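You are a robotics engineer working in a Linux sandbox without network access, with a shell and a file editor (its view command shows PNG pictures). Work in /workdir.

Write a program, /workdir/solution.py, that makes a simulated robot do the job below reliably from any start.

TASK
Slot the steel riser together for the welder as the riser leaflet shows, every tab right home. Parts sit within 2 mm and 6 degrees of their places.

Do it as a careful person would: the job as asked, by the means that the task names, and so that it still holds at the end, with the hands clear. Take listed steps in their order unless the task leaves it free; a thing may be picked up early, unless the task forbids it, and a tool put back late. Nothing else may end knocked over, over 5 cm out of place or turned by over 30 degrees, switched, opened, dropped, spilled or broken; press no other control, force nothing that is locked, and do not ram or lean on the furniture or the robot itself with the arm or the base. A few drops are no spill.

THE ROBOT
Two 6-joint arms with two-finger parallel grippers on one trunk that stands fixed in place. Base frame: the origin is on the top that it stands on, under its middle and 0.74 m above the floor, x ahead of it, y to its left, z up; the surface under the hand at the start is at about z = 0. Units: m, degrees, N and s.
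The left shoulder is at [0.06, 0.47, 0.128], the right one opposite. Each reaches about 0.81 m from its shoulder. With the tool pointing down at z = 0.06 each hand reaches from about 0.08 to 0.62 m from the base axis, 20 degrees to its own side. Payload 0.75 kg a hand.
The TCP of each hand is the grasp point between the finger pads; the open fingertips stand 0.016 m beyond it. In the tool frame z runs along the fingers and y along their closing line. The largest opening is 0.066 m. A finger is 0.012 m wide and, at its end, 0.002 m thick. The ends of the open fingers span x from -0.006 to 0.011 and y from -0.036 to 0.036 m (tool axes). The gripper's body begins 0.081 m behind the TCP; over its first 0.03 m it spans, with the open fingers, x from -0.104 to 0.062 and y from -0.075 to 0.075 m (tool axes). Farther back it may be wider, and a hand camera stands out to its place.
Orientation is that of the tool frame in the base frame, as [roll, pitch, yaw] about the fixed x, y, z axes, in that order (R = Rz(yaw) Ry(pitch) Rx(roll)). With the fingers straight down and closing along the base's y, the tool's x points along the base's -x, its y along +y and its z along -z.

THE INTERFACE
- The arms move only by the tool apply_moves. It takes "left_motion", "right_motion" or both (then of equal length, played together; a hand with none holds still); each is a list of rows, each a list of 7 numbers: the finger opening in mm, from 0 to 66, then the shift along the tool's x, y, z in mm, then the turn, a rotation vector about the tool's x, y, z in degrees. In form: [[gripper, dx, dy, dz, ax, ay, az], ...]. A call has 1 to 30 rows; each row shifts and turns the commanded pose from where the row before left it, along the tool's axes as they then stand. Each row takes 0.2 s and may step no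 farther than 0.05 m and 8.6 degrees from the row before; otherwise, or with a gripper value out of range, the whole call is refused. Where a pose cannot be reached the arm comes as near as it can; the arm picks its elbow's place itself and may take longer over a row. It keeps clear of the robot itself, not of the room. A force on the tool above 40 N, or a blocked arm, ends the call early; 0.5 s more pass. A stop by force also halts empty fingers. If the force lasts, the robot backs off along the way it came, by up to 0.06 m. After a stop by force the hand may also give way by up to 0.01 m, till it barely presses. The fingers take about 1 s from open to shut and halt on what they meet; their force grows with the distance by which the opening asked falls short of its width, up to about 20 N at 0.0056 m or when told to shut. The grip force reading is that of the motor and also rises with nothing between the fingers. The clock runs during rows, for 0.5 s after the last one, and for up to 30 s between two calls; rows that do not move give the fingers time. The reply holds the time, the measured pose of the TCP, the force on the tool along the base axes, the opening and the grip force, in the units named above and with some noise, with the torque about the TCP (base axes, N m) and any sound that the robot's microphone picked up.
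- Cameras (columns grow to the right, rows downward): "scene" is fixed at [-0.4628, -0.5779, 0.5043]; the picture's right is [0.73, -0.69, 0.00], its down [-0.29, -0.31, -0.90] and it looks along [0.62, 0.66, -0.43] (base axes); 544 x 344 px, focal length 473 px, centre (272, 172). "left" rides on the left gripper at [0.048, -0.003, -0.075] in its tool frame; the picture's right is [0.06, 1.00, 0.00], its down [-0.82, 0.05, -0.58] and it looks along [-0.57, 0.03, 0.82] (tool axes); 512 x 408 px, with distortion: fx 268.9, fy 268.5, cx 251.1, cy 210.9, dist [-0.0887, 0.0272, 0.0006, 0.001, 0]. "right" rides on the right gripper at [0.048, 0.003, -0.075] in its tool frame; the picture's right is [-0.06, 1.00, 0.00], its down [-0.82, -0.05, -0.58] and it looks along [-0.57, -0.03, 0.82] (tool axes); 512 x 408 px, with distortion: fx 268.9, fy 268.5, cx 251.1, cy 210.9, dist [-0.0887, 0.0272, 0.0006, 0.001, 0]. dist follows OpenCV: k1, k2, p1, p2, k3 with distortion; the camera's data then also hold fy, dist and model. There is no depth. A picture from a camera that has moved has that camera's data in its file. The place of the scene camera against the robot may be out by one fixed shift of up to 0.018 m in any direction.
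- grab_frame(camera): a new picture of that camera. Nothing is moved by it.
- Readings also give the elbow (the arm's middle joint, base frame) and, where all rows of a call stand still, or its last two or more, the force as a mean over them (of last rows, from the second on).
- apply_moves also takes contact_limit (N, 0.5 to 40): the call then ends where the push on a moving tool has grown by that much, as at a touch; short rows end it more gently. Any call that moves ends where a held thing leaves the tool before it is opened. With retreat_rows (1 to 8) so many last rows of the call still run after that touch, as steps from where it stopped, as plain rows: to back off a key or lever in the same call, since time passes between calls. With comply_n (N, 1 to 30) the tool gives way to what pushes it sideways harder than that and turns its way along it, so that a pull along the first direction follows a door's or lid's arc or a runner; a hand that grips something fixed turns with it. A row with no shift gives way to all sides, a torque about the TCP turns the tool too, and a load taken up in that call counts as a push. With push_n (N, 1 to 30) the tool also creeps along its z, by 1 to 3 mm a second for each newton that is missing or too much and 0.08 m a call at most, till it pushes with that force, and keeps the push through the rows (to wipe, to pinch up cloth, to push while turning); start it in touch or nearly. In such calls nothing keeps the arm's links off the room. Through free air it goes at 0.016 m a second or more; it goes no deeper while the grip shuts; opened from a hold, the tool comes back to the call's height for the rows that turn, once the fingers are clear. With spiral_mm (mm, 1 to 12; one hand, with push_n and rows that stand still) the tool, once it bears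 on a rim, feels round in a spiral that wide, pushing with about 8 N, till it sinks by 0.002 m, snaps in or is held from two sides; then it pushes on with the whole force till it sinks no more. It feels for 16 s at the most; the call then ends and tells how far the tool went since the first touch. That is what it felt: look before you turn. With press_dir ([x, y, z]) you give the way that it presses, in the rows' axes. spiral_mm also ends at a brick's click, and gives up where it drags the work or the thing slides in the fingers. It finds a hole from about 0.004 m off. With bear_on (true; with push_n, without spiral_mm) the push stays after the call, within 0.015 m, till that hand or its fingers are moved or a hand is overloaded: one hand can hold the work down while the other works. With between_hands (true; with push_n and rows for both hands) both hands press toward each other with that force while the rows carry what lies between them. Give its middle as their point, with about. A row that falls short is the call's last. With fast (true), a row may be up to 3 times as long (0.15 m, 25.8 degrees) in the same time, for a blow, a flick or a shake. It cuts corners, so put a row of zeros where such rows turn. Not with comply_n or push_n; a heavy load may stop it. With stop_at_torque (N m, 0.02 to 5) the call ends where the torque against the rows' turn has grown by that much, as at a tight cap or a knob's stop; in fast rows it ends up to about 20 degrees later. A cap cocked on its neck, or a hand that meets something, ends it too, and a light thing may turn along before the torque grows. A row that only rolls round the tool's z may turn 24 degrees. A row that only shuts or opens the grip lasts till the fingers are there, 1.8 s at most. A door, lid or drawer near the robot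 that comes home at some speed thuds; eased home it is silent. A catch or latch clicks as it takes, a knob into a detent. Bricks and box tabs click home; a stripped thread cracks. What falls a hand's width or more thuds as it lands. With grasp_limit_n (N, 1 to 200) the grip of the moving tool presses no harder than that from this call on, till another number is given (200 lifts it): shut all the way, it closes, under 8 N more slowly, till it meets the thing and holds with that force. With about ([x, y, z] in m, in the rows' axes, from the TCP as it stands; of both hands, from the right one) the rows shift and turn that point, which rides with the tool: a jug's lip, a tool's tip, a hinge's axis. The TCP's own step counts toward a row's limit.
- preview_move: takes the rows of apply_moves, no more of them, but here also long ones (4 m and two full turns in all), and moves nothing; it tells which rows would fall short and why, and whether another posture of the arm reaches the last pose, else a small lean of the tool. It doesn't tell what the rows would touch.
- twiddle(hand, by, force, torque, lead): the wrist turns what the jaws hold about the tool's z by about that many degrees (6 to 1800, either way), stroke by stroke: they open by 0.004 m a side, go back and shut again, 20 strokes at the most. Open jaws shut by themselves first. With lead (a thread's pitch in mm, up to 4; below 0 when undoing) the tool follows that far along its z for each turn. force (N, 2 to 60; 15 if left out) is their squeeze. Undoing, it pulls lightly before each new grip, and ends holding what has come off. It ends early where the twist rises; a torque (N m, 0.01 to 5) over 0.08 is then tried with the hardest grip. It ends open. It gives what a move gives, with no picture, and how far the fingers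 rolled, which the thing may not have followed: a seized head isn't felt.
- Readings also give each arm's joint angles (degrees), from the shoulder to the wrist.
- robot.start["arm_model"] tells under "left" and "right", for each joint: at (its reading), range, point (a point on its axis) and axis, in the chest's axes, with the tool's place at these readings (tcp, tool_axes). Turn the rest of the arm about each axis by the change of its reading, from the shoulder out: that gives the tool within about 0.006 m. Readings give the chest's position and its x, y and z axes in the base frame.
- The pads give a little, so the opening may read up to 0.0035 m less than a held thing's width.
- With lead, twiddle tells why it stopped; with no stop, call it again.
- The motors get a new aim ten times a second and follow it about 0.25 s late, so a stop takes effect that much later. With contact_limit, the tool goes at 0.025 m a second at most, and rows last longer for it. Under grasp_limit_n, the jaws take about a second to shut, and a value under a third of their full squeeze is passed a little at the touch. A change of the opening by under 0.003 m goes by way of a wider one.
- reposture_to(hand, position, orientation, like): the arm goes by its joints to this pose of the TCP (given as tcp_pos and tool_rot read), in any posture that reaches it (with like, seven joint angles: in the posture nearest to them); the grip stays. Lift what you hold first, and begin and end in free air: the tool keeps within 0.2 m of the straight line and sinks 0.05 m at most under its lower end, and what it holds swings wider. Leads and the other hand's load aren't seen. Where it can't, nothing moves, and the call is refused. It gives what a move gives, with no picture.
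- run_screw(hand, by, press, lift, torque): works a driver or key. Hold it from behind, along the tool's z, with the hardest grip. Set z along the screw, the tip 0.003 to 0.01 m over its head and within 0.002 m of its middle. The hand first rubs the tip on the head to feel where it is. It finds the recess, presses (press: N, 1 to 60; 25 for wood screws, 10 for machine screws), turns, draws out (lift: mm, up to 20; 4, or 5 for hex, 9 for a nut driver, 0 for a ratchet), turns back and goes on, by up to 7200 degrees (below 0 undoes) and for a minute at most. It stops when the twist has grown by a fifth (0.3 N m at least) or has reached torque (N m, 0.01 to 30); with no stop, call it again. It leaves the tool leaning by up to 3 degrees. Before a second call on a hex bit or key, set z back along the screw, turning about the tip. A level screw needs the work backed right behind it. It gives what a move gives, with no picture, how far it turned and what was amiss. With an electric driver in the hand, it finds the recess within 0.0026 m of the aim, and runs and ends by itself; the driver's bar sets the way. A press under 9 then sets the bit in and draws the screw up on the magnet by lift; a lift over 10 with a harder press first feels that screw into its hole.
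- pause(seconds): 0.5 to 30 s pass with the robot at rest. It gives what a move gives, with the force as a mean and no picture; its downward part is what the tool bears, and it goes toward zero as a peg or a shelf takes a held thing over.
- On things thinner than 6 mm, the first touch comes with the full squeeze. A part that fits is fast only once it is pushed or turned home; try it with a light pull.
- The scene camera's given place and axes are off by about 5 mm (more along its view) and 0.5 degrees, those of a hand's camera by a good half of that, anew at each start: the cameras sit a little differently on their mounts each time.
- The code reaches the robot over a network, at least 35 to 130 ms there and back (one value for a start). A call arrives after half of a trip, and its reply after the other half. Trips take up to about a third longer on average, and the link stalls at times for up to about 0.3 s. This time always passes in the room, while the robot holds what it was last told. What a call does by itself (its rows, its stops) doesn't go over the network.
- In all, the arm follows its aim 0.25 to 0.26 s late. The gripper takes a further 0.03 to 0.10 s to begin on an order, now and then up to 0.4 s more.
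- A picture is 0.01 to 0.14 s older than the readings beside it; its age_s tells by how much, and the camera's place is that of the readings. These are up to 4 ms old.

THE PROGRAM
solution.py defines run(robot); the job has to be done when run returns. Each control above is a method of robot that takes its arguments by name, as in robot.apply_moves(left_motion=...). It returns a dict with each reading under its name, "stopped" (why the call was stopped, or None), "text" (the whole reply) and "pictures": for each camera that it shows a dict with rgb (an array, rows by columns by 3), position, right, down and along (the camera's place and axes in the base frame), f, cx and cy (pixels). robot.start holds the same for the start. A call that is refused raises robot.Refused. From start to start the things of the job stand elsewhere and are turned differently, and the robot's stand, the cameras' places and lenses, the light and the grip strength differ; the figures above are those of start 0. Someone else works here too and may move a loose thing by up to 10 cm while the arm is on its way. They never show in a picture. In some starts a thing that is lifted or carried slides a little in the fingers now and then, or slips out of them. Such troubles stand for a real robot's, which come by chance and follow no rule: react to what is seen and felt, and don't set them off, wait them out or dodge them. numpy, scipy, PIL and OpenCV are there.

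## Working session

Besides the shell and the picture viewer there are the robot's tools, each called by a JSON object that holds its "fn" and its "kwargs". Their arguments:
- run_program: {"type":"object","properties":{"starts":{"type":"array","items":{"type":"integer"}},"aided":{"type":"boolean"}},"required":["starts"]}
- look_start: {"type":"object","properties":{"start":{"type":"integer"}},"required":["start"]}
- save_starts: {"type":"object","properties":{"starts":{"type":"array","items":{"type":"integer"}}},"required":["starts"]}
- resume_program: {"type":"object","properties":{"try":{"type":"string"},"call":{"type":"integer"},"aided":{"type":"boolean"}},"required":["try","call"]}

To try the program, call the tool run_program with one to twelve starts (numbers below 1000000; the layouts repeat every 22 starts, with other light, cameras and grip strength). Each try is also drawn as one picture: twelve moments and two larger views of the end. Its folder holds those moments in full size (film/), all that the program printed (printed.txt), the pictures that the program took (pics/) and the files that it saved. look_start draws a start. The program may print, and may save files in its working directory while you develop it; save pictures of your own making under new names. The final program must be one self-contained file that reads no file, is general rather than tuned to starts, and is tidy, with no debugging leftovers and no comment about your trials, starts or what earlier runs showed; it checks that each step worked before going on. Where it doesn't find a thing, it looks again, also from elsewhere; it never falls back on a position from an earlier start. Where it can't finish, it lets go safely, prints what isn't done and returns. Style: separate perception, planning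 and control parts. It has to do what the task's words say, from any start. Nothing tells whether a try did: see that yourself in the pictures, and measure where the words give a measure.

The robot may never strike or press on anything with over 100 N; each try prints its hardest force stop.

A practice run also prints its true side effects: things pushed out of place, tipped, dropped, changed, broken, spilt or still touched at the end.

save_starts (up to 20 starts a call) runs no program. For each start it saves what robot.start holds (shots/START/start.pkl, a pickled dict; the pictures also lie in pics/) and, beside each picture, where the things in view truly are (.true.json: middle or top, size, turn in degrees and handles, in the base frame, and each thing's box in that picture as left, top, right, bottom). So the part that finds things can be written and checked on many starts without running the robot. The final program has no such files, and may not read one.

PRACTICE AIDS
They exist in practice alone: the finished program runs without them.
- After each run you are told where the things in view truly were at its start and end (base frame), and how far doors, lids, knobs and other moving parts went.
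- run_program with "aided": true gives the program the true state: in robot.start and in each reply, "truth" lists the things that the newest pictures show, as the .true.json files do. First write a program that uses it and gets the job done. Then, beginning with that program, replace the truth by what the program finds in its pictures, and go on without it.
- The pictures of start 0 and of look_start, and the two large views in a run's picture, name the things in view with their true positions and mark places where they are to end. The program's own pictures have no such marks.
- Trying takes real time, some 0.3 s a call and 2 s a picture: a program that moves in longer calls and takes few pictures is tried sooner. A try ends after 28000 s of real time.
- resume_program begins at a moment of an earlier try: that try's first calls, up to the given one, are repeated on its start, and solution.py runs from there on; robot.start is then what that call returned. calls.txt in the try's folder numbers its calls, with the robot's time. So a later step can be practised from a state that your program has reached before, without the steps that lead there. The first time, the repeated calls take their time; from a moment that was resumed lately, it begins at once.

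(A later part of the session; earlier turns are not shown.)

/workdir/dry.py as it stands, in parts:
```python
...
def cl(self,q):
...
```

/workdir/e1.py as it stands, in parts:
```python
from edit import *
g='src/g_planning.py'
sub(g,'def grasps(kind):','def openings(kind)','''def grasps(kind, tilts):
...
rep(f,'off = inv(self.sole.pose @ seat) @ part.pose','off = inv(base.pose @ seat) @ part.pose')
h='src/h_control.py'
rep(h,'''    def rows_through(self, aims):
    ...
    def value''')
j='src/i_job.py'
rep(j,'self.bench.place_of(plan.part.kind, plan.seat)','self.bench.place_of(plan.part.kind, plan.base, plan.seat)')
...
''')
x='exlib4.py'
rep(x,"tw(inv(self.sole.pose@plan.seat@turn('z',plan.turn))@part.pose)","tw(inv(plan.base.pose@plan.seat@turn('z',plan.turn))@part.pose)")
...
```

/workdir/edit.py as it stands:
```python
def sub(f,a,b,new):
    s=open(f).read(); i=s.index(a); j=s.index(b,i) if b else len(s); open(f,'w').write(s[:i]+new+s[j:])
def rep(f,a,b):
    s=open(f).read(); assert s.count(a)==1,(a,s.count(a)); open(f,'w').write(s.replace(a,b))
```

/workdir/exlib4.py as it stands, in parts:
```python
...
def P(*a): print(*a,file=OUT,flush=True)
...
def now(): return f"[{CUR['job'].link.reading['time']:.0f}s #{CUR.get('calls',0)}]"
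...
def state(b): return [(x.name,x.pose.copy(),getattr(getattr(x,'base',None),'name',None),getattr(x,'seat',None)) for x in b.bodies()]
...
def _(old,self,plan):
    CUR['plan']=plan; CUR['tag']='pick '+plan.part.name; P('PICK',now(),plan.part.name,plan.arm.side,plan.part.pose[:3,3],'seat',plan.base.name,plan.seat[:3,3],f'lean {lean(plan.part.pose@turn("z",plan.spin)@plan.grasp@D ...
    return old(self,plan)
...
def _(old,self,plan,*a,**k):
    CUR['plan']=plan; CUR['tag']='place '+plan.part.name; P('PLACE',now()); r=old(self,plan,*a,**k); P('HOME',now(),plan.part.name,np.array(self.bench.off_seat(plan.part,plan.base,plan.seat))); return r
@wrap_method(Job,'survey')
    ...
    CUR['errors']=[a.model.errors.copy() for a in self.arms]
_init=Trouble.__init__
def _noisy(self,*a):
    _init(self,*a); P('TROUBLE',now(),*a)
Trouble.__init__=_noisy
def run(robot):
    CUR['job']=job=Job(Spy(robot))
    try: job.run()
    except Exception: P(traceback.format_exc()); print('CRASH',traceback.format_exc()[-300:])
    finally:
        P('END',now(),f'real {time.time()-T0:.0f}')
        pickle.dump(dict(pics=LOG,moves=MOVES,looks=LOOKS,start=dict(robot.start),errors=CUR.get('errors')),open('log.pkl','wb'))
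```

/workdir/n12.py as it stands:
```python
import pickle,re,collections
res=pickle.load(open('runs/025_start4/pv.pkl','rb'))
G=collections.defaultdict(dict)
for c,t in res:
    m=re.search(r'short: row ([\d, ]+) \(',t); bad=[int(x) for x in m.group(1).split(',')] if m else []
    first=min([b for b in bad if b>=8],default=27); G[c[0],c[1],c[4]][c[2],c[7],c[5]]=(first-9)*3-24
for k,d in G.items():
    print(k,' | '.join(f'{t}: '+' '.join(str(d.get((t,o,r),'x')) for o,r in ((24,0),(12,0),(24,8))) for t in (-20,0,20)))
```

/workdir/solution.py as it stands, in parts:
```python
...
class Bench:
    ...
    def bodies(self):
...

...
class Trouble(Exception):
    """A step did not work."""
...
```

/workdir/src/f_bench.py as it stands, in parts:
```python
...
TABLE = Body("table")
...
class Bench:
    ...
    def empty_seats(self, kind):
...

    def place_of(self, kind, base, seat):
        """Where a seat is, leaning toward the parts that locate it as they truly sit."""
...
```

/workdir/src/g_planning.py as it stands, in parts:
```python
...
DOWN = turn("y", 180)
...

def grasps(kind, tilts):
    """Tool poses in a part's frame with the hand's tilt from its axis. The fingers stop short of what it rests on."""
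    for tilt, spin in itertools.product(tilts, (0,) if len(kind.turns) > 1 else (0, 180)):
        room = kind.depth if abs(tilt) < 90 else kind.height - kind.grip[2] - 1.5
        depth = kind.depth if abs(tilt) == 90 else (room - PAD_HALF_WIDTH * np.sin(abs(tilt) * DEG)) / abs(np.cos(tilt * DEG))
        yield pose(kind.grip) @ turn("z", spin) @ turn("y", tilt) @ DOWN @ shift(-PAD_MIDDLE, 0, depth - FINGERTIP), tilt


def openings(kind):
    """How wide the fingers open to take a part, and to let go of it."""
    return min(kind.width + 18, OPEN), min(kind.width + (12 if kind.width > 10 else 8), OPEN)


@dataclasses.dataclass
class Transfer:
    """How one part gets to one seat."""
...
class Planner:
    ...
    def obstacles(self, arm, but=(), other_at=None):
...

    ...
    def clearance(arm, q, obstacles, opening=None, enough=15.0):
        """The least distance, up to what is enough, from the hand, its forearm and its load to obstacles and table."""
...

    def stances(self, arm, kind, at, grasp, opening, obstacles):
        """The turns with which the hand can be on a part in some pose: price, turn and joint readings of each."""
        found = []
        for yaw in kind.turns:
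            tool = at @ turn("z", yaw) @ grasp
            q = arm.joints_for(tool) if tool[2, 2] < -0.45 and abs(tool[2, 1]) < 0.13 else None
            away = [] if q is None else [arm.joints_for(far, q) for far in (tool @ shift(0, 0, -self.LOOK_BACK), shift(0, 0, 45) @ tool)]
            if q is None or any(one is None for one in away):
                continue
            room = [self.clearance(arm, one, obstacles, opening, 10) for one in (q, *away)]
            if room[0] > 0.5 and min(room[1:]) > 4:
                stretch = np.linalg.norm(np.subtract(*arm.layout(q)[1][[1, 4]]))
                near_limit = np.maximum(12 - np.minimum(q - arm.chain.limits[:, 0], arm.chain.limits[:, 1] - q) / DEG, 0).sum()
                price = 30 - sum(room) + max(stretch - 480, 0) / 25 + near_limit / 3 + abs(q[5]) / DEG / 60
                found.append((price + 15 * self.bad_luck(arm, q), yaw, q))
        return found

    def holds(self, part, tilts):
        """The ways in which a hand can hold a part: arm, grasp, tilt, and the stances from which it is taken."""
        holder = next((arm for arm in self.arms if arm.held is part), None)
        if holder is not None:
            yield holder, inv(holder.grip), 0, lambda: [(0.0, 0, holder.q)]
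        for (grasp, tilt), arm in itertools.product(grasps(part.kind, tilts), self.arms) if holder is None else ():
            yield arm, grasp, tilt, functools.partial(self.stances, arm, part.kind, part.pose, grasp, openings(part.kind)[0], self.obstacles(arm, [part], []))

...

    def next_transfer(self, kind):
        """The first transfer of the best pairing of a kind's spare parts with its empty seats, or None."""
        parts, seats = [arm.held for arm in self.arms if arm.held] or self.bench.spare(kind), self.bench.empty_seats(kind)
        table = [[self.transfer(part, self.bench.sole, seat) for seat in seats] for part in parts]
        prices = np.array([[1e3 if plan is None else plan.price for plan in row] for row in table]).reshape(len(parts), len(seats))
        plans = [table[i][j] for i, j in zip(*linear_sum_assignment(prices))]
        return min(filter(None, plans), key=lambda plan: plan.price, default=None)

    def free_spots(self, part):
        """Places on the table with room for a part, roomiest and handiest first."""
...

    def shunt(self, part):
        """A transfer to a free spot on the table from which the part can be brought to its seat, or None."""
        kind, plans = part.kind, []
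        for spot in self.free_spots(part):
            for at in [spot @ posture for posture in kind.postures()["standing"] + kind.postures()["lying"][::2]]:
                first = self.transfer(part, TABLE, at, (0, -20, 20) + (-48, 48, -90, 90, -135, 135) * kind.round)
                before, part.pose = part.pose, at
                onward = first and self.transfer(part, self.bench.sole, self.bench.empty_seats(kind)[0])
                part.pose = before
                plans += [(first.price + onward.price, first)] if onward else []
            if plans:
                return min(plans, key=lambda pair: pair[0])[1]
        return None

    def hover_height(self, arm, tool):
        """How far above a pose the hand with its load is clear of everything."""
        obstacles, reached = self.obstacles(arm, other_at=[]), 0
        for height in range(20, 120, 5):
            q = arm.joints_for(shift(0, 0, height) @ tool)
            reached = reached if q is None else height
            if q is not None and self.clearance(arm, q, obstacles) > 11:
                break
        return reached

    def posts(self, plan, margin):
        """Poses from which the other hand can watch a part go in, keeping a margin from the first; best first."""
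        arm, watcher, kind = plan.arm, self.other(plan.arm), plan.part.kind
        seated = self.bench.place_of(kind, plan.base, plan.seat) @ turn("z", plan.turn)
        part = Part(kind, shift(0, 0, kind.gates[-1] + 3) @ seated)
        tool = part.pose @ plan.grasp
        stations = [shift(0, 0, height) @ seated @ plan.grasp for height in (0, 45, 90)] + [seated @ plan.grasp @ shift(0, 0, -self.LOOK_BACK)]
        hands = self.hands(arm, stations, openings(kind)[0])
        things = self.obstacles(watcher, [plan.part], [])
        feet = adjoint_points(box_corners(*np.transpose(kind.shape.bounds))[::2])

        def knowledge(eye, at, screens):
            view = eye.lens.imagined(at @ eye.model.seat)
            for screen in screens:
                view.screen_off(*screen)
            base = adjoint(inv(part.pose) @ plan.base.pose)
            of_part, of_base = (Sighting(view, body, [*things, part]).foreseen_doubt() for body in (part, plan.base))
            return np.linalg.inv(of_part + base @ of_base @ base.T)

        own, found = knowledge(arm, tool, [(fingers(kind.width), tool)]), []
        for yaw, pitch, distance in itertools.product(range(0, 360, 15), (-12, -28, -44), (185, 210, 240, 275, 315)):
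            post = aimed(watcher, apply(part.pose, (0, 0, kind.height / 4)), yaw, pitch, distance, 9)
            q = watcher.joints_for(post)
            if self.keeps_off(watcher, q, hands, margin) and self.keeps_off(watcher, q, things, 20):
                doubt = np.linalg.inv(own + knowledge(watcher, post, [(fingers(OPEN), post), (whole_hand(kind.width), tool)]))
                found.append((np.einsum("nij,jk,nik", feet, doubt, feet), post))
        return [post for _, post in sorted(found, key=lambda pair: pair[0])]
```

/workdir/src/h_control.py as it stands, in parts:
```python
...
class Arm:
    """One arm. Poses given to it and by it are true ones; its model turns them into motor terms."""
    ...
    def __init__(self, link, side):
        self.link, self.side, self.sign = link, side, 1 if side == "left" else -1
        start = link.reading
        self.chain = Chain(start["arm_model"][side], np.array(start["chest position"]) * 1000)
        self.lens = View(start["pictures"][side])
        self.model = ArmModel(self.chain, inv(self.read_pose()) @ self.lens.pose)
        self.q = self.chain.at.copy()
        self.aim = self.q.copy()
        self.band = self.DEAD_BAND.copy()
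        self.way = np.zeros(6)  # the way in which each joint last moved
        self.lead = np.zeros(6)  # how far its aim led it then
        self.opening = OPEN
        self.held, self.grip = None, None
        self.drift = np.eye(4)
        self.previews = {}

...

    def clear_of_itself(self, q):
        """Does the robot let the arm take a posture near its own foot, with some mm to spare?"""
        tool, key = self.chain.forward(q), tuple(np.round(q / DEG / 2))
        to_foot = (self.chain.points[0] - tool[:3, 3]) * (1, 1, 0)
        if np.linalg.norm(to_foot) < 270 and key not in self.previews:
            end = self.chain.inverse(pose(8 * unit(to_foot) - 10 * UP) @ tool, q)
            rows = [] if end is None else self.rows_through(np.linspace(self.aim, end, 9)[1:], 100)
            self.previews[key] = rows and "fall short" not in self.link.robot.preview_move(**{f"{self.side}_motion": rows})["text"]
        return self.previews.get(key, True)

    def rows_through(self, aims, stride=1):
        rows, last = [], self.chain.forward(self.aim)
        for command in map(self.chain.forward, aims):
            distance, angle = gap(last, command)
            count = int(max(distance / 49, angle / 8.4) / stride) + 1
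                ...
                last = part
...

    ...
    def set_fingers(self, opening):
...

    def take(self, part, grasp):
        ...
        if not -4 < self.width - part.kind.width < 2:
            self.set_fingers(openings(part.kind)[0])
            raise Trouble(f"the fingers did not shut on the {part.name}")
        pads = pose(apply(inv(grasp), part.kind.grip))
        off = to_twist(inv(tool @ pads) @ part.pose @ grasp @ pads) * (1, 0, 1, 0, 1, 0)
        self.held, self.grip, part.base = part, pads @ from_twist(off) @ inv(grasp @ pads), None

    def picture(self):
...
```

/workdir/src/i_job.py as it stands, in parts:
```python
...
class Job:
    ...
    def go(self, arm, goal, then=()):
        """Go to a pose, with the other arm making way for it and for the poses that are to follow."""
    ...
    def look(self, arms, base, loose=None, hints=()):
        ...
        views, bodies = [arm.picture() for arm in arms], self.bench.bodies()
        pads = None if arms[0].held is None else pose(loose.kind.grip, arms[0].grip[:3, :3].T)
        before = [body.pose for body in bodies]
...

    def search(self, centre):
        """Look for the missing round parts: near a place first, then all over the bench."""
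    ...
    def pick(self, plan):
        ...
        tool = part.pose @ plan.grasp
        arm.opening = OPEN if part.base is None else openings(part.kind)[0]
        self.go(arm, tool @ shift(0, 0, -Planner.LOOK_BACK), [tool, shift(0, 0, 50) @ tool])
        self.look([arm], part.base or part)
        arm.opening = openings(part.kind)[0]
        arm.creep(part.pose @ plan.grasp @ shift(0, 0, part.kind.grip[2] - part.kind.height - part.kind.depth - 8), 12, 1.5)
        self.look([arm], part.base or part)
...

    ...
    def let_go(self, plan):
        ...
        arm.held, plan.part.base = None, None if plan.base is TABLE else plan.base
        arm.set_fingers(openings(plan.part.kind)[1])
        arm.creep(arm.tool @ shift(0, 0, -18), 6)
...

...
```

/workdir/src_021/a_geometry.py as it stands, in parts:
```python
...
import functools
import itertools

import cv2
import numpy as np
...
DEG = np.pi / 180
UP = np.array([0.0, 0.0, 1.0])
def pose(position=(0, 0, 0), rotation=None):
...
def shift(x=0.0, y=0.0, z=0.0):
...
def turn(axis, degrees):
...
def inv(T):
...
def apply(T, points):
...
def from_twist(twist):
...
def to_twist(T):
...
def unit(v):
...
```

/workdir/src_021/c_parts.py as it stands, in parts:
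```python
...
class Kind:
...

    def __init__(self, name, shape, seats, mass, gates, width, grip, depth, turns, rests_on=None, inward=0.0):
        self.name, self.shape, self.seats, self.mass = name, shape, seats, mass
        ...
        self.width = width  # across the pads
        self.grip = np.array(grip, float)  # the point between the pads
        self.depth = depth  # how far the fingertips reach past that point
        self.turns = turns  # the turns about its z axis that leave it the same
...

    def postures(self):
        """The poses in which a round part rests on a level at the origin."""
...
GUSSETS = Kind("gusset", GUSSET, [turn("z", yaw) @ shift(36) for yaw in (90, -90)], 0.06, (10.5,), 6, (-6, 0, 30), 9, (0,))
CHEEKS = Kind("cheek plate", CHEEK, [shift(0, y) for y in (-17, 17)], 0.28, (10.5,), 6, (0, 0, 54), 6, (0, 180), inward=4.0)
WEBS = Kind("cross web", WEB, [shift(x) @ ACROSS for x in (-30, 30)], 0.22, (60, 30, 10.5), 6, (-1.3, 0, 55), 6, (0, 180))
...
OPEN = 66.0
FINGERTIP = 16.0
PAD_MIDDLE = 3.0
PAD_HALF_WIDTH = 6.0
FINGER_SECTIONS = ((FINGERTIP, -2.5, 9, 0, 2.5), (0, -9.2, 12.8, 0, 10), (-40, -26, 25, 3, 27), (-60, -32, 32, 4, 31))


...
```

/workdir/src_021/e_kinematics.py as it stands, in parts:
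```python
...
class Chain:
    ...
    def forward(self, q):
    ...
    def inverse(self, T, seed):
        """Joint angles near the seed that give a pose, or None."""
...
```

```bash
cd /workdir && python n12.py
```

```text
(0, 0, 0) -20: 15 18 18 | 0: 18 24 21 | 20: 18 24 21
(0, 17, 0) -20: 15 24 21 | 0: 18 24 24 | 20: 18 24 21
(0, 45, 0) -20: 18 24 21 | 0: 21 27 24 | 20: 24 30 24
(2, 0, 0) -20: 12 18 18 | 0: 18 21 18 | 20: 18 24 21
(2, 17, 0) -20: 21 27 24 | 0: 24 30 27 | 20: 27 30 30
(2, 45, 0) -20: 30 30 30 | 0: 30 30 30 | 20: 30 30 30
(13, 0, 0) -20: 15 21 18 | 0: 18 24 21 | 20: 21 27 24
(13, 17, 0) -20: 18 24 24 | 0: 24 30 27 | 20: 21 27 27
(13, 45, 0) -20: 24 30 27 | 0: 27 30 30 | 20: 27 30 30
(16, 0, 0) -20: 0 6 3 | 0: 3 9 6 | 20: 6 12 9
(16, 17, 0) -20: 6 12 9 | 0: 9 15 12 | 20: 12 18 12
(16, 45, 0) -20: 18 24 24 | 0: 24 30 27 | 20: 27 30 30
(21, 0, 0) -20: 9 12 12 | 0: 12 18 15 | 20: 9 15 15
(21, 17, 0) -20: 12 18 15 | 0: 12 18 15 | 20: 12 15 15
(21, 45, 0) -20: 9 15 15 | 0: 15 21 18 | 20: 15 24 18
```

```bash
cd /workdir && cat > e2.py <<'E'
from edit import *
import re
g='src/g_planning.py'
sub(g,'def grasps(kind, tilts):','@dataclasses','''def grasps(kind, tilts):
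    """Tool poses in a part's frame, each with a price. The fingers stop short of what the part rests on."""
    for aside, tilt, spin in itertools.product(kind.asides, tilts, (0,) if len(kind.turns) > 1 else (0, 180)):
        room = kind.depth if abs(tilt) < 90 else kind.height - kind.grip[2] - 1.5
        depth = kind.depth if abs(tilt) == 90 else (room - PAD_HALF_WIDTH * np.sin(abs(tilt) * DEG)) / abs(np.cos(tilt * DEG))
        grasp = shift(aside) @ pose(kind.grip) @ turn("z", spin) @ turn("y", tilt) @ DOWN @ shift(-PAD_MIDDLE, 0, depth - FINGERTIP)
        yield grasp, (abs(tilt) + 2 * abs(aside)) / 4


''')
sub(g,'    def holds(self','    def next_transfer','''    def holds(self, part, tilts=None):
        """The ways to hold a part: arm, grasp, price, and a function that gives the stances from which it is taken."""
        kind, tilts = part.kind, tilts or (0, -20, 20) + (-48, 48, -60, 60) * part.kind.round
        for arm in self.arms:
            if arm.held is part:
                return [(arm, inv(arm.grip), 0.0, lambda: [(0.0, 0, None)])]
        return [(arm, grasp, price, functools.cache(functools.partial(self.stances, arm, kind, part.pose, grasp, self.obstacles(arm, [part], []))))
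                for (grasp, price), arm in itertools.product(grasps(kind, tilts), self.arms)]

    def transfer(self, part, base, seat, holds=None):
        """The easiest way to bring a part to a seat with one grasp, or None."""
        kind, best = part.kind, Transfer(np.inf, None, part, base, seat, None, 0, 0)
        for arm, grasp, awkwardness, picks in holds or self.holds(part):
            if best.price < 2 * awkwardness or not picks():
                continue
            places = self.stances(arm, kind, self.bench.place_of(kind, base, seat), grasp, self.obstacles(arm, [part], []))
            options = [(first + second + awkwardness + (0 if start is None else abs(end[5] - start[5]) / DEG / 90), spin, yaw, start, end)
                       for (first, spin, start), (second, yaw, end) in itertools.product(picks(), places)]
            for price, spin, yaw, *postures in sorted(options, key=lambda option: option[0]):
                if price < best.price:
                    price += sum(arm.cramp(q, kind.opening) for q in postures if q is not None)
                    best = Transfer(price, arm, part, base, seat, grasp, spin, yaw) if price < best.price else best
        return best if best.arm else None

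''')
sub(g,'    def shunt(self','    def hover_height','''    def shunt(self, part):
        """A transfer to a free spot on the table from which the part can be brought to its seat, or None."""
        kind, plans = part.kind, []
        holds = self.holds(part, (0, -20, 20) + (-48, 48, -90, 90, -135, 135) * kind.round)
        for spot in self.free_spots(part):
            for at in [spot @ posture for posture in kind.postures()["standing"] + kind.postures()["lying"][::2]]:
                first = self.transfer(part, TABLE, at, holds)
                before, part.pose = part.pose, at
                onward = first and self.transfer(part, self.bench.sole, self.bench.empty_seats(kind)[0])
                part.pose = before
                plans += [(first.price + onward.price, first)] if onward else []
            if plans:
                return min(plans, key=lambda pair: pair[0])[1]
        return None

''')
rep(g,'def stances(self, arm, kind, at, grasp, opening, obstacles):','def stances(self, arm, kind, at, grasp, obstacles):')
rep(g,'self.clearance(arm, one, obstacles, opening, 10)','self.clearance(arm, one, obstacles, kind.opening, 10)')
rep(g,'openings(kind)[0]','kind.opening')
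c='src/c_parts.py'
rep(c,'rests_on=None, inward=0.0):','rests_on=None, inward=0.0, asides=(0,)):')
rep(c,'''        self.grip = np.array(grip, float)  # the point between the pads
''','''        self.opening = min(width + (12 if width > 10 else 10), 66)  # how wide the fingers open round it
        self.grip = np.array(grip, float)  # the point between the pads
        self.asides = asides  # how far along its x axis that point may be moved where room is short
''')
rep(c,'(0, 180), inward=4.0)','(0, 180), inward=4.0, asides=(0, -16, 16))')
rep(c,'PAD_HALF_WIDTH = 6.0\n','PAD_HALF_WIDTH = 6.0\nPADS = shift(PAD_MIDDLE, 0, FINGERTIP - 6)\n')
h='src/h_control.py'
sub(h,'    def clear_of_itself','    def rows_through','''    def cramp(self, q, opening):
        """A price for a posture near the arm's own foot, by how much nearer the robot would still let it go."""
        tool, key = self.chain.forward(q), (opening, *np.round(q / DEG))
        to_foot = (self.chain.points[0] - tool[:3, 3]) * (1, 1, 0)
        if np.linalg.norm(to_foot) < 250 and key not in self.cramps:
            if self.held is None and self.opening != opening:
                self.set_fingers(opening)
            ends = [self.chain.inverse(pose(spare * (unit(to_foot) - 0.7 * UP)) @ tool, q) for spare in (0, 3, 6, 9, 12)]
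            ends = list(itertools.takewhile(lambda end: end is not None, ends))
            rows = self.rows_through([*np.linspace(self.aim, q, 9)[1:-1], *ends], 100)
            short = re.search(r"fall short: row ([\\d, ]*\\d)", self.link.robot.preview_move(**{f"{self.side}_motion": rows})["text"])
            first = min([int(row) - 8 for row in short[1].split(",") if int(row) >= 8] + [len(ends)]) if short else len(ends)
            self.cramps[key] = (np.inf, 45, 22, 9, 3, 0)[first]
        return self.cramps.get(key, 0)

''')
rep(h,'self.previews = {}','self.cramps = {}')
rep(h,'self.set_fingers(openings(part.kind)[0])','self.set_fingers(part.kind.opening)')
rep(h,'''        pads = pose(apply(inv(grasp), part.kind.grip))
        off = to_twist(inv(tool @ pads) @ part.pose @ grasp @ pads) * (1, 0, 1, 0, 1, 0)
        self.held, self.grip, part.base = part, pads @ from_twist(off) @ inv(grasp @ pads), None
''','''        off = to_twist(inv(tool @ PADS) @ part.pose @ grasp @ PADS) * (1, 0, 1, 0, 1, 0)
        self.held, self.grip, part.base = part, PADS @ from_twist(off) @ inv(grasp @ PADS), None
''')
rep('src/a_geometry.py','import itertools\n','import itertools\nimport re\n')
j='src/i_job.py'
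rep(j,'pose(loose.kind.grip, arms[0].grip[:3, :3].T)','inv(arms[0].grip) @ PADS')
rep(j,'arm.opening = OPEN if part.base is None else openings(part.kind)[0]','arm.opening = part.kind.opening')
rep(j,'''        arm.opening = openings(part.kind)[0]
''','')
rep(j,'arm.set_fingers(openings(plan.part.kind)[1])','arm.set_fingers(plan.part.kind.opening)')
d='dry.py'
sub(d,'def cl(','_sink=','''def cl(self,q,op):
    T=self.chain.forward(q); foot=self.chain.points[0]*(1,1,0)+(0,5*self.sign,40)
    m=min(np.linalg.norm(apply(T,np.array(c[:3])*(1,s,1))-foot)-c[3] for s in (1,-1) for c in ((2,op/2,-5,133),(-5,8+op/2,-70,151),(-92,15,-153,135),(0,20,-152,144)))
    return (np.inf,45,22,9,3,0)[int(np.clip(m//3+1,0,5))]
Arm.cramp=cl
_take=Arm.take
def take(self,part,grasp): self._w=part.kind.width; _take(self,part,grasp)
Arm.take=take
''')
E
python e2.py && grep -n "openings" src/*.py; (python dry.py 7 11 16 > v/d1.txt & python dry.py 20 21 18 > v/d2.txt; wait); cat v/d1.txt v/d2.txt
```

```text
7: bushR75/0$9[13:-60/44] bushR90/20$16[25:-45/44] gussR0/0$5[19:-45/44] gussR0/0$7[27:-45/44] platL-90/0$8[12:120/44] platL-90/0$8[9:60/44] webL0/0$11[17:90/44] webL0/0$11[25:90/44] platR90/0$7[22:-135/44] bossR-45/48$23[87:-45/44] piloR-60/20$25[66:-45/44] cpu 41 sim 410
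11: bushR75/0$8[17:-60/44] bushR90/20$16[28:-45/44] gussR0/0$5[22:-45/44] gussR0/0$7[28:-45/44] platL-90/0$8[14:135/44] platL-90/0$8[17:135/44] webL0/0$11[21:90/44] webL0/0$11[27:90/44] platR90/0$7[28:-135/44] bossR-90/60$29[120:-90/44] piloR90/0$11[36:-90/44] cpu 45 sim 401
16: bushR90/0$9[18:-135/44] bushL-75/0$12[8:105/44] gussR0/0$5[22:-45/44] gussR0/0$7[30:-150/44] platL-90/0$9[16:135/44] platL-90/0$14[13:120/44] webL0/0$11[20:90/44] webL0/0$11[26:90/44] platR90/0$7[29:-135/44] bossR75/0$8[26:-105/44] piloR75/0$10[36:-90/44] cpu 41 sim 391
20: bushR75/0$8[20:-60/44] bushR90/20$16[33:-165/44] gussR0/0$5[25:-135/44] gussR0/0$7[31:-165/44] platL-90/0$9[15:135/44] platL-90/0$9[12:120/44] webL0/0$11[20:90/44] webL0/0$11[24:90/44] platR90/0$7[32:-165/44] bossR75/0$8[30:-105/44] piloR90/48$23[98:180/28] cpu 38 sim 405
21: bushR75/0$8[17:-60/44] bushL-45/20$15[19:135/44] gussR0/0$5[18:-45/44] gussR0/0$7[27:-45/44] platL-90/0$9[16:135/44] platL-90/0$17[10:60/44] webL0/0$12[26:75/44] webL0/0$12[20:135/44] platR90/0$7[26:-45/44] bossR90/0$8[24:-90/44] piloR75/0$10[32:-90/44] cpu 50 sim 393
18: bushL-75/0$8[8:105/44] bushR0/20$24[24:-60/44] gussR0/0$5[24:-135/44] gussR0/0$7[30:-135/44] platL-90/0$8[16:135/44] platL-90/0$8[13:60/44] webL0/0$11[20:90/44] webL0/0$11[26:90/44] platR90/0$7[30:-135/44] bossR90/0$8[29:-90/44] piloR75/0$10[39:-90/44] cpu 44 sim 391
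```

```bash
cd /workdir && python - <<'E'
from edit import *
x='exlib4.py'
rep(x,"_init=Trouble.__init__","""SNAPS={}
def snapshot():
    job=CUR['job']; B=job.bench.bodies()
    SNAPS[CUR.get('calls',0)]=dict(state=state(job.bench),reading={k:v for k,v in job.link.reading.items() if k!='pictures'},arms=[dict({k:copy.deepcopy(getattr(a,k)) for k in ('q','aim','band','way','lead','opening','grip','drift')},held=B.index(a.held) if a.held in B else None,errors=a.model.errors.copy()) for a in job.arms])
_init=Trouble.__init__""")
rep(x,"_init(self,*a); P('TROUBLE',now(),*a)","_init(self,*a); P('TROUBLE',now(),*a); snapshot()")
rep(x,"CUR['plan']=plan; CUR['tag']='pick '","snapshot(); CUR['plan']=plan; CUR['tag']='pick '")
rep(x,"CUR['tag']='place '+plan.part.name;","CUR['tag']='place '+plan.part.name; snapshot();")
rep(x,"looks=LOOKS,","looks=LOOKS,snaps=SNAPS,")
E
cat src/*.py exlib4.py > solution.py
```

```text
(no output)
```

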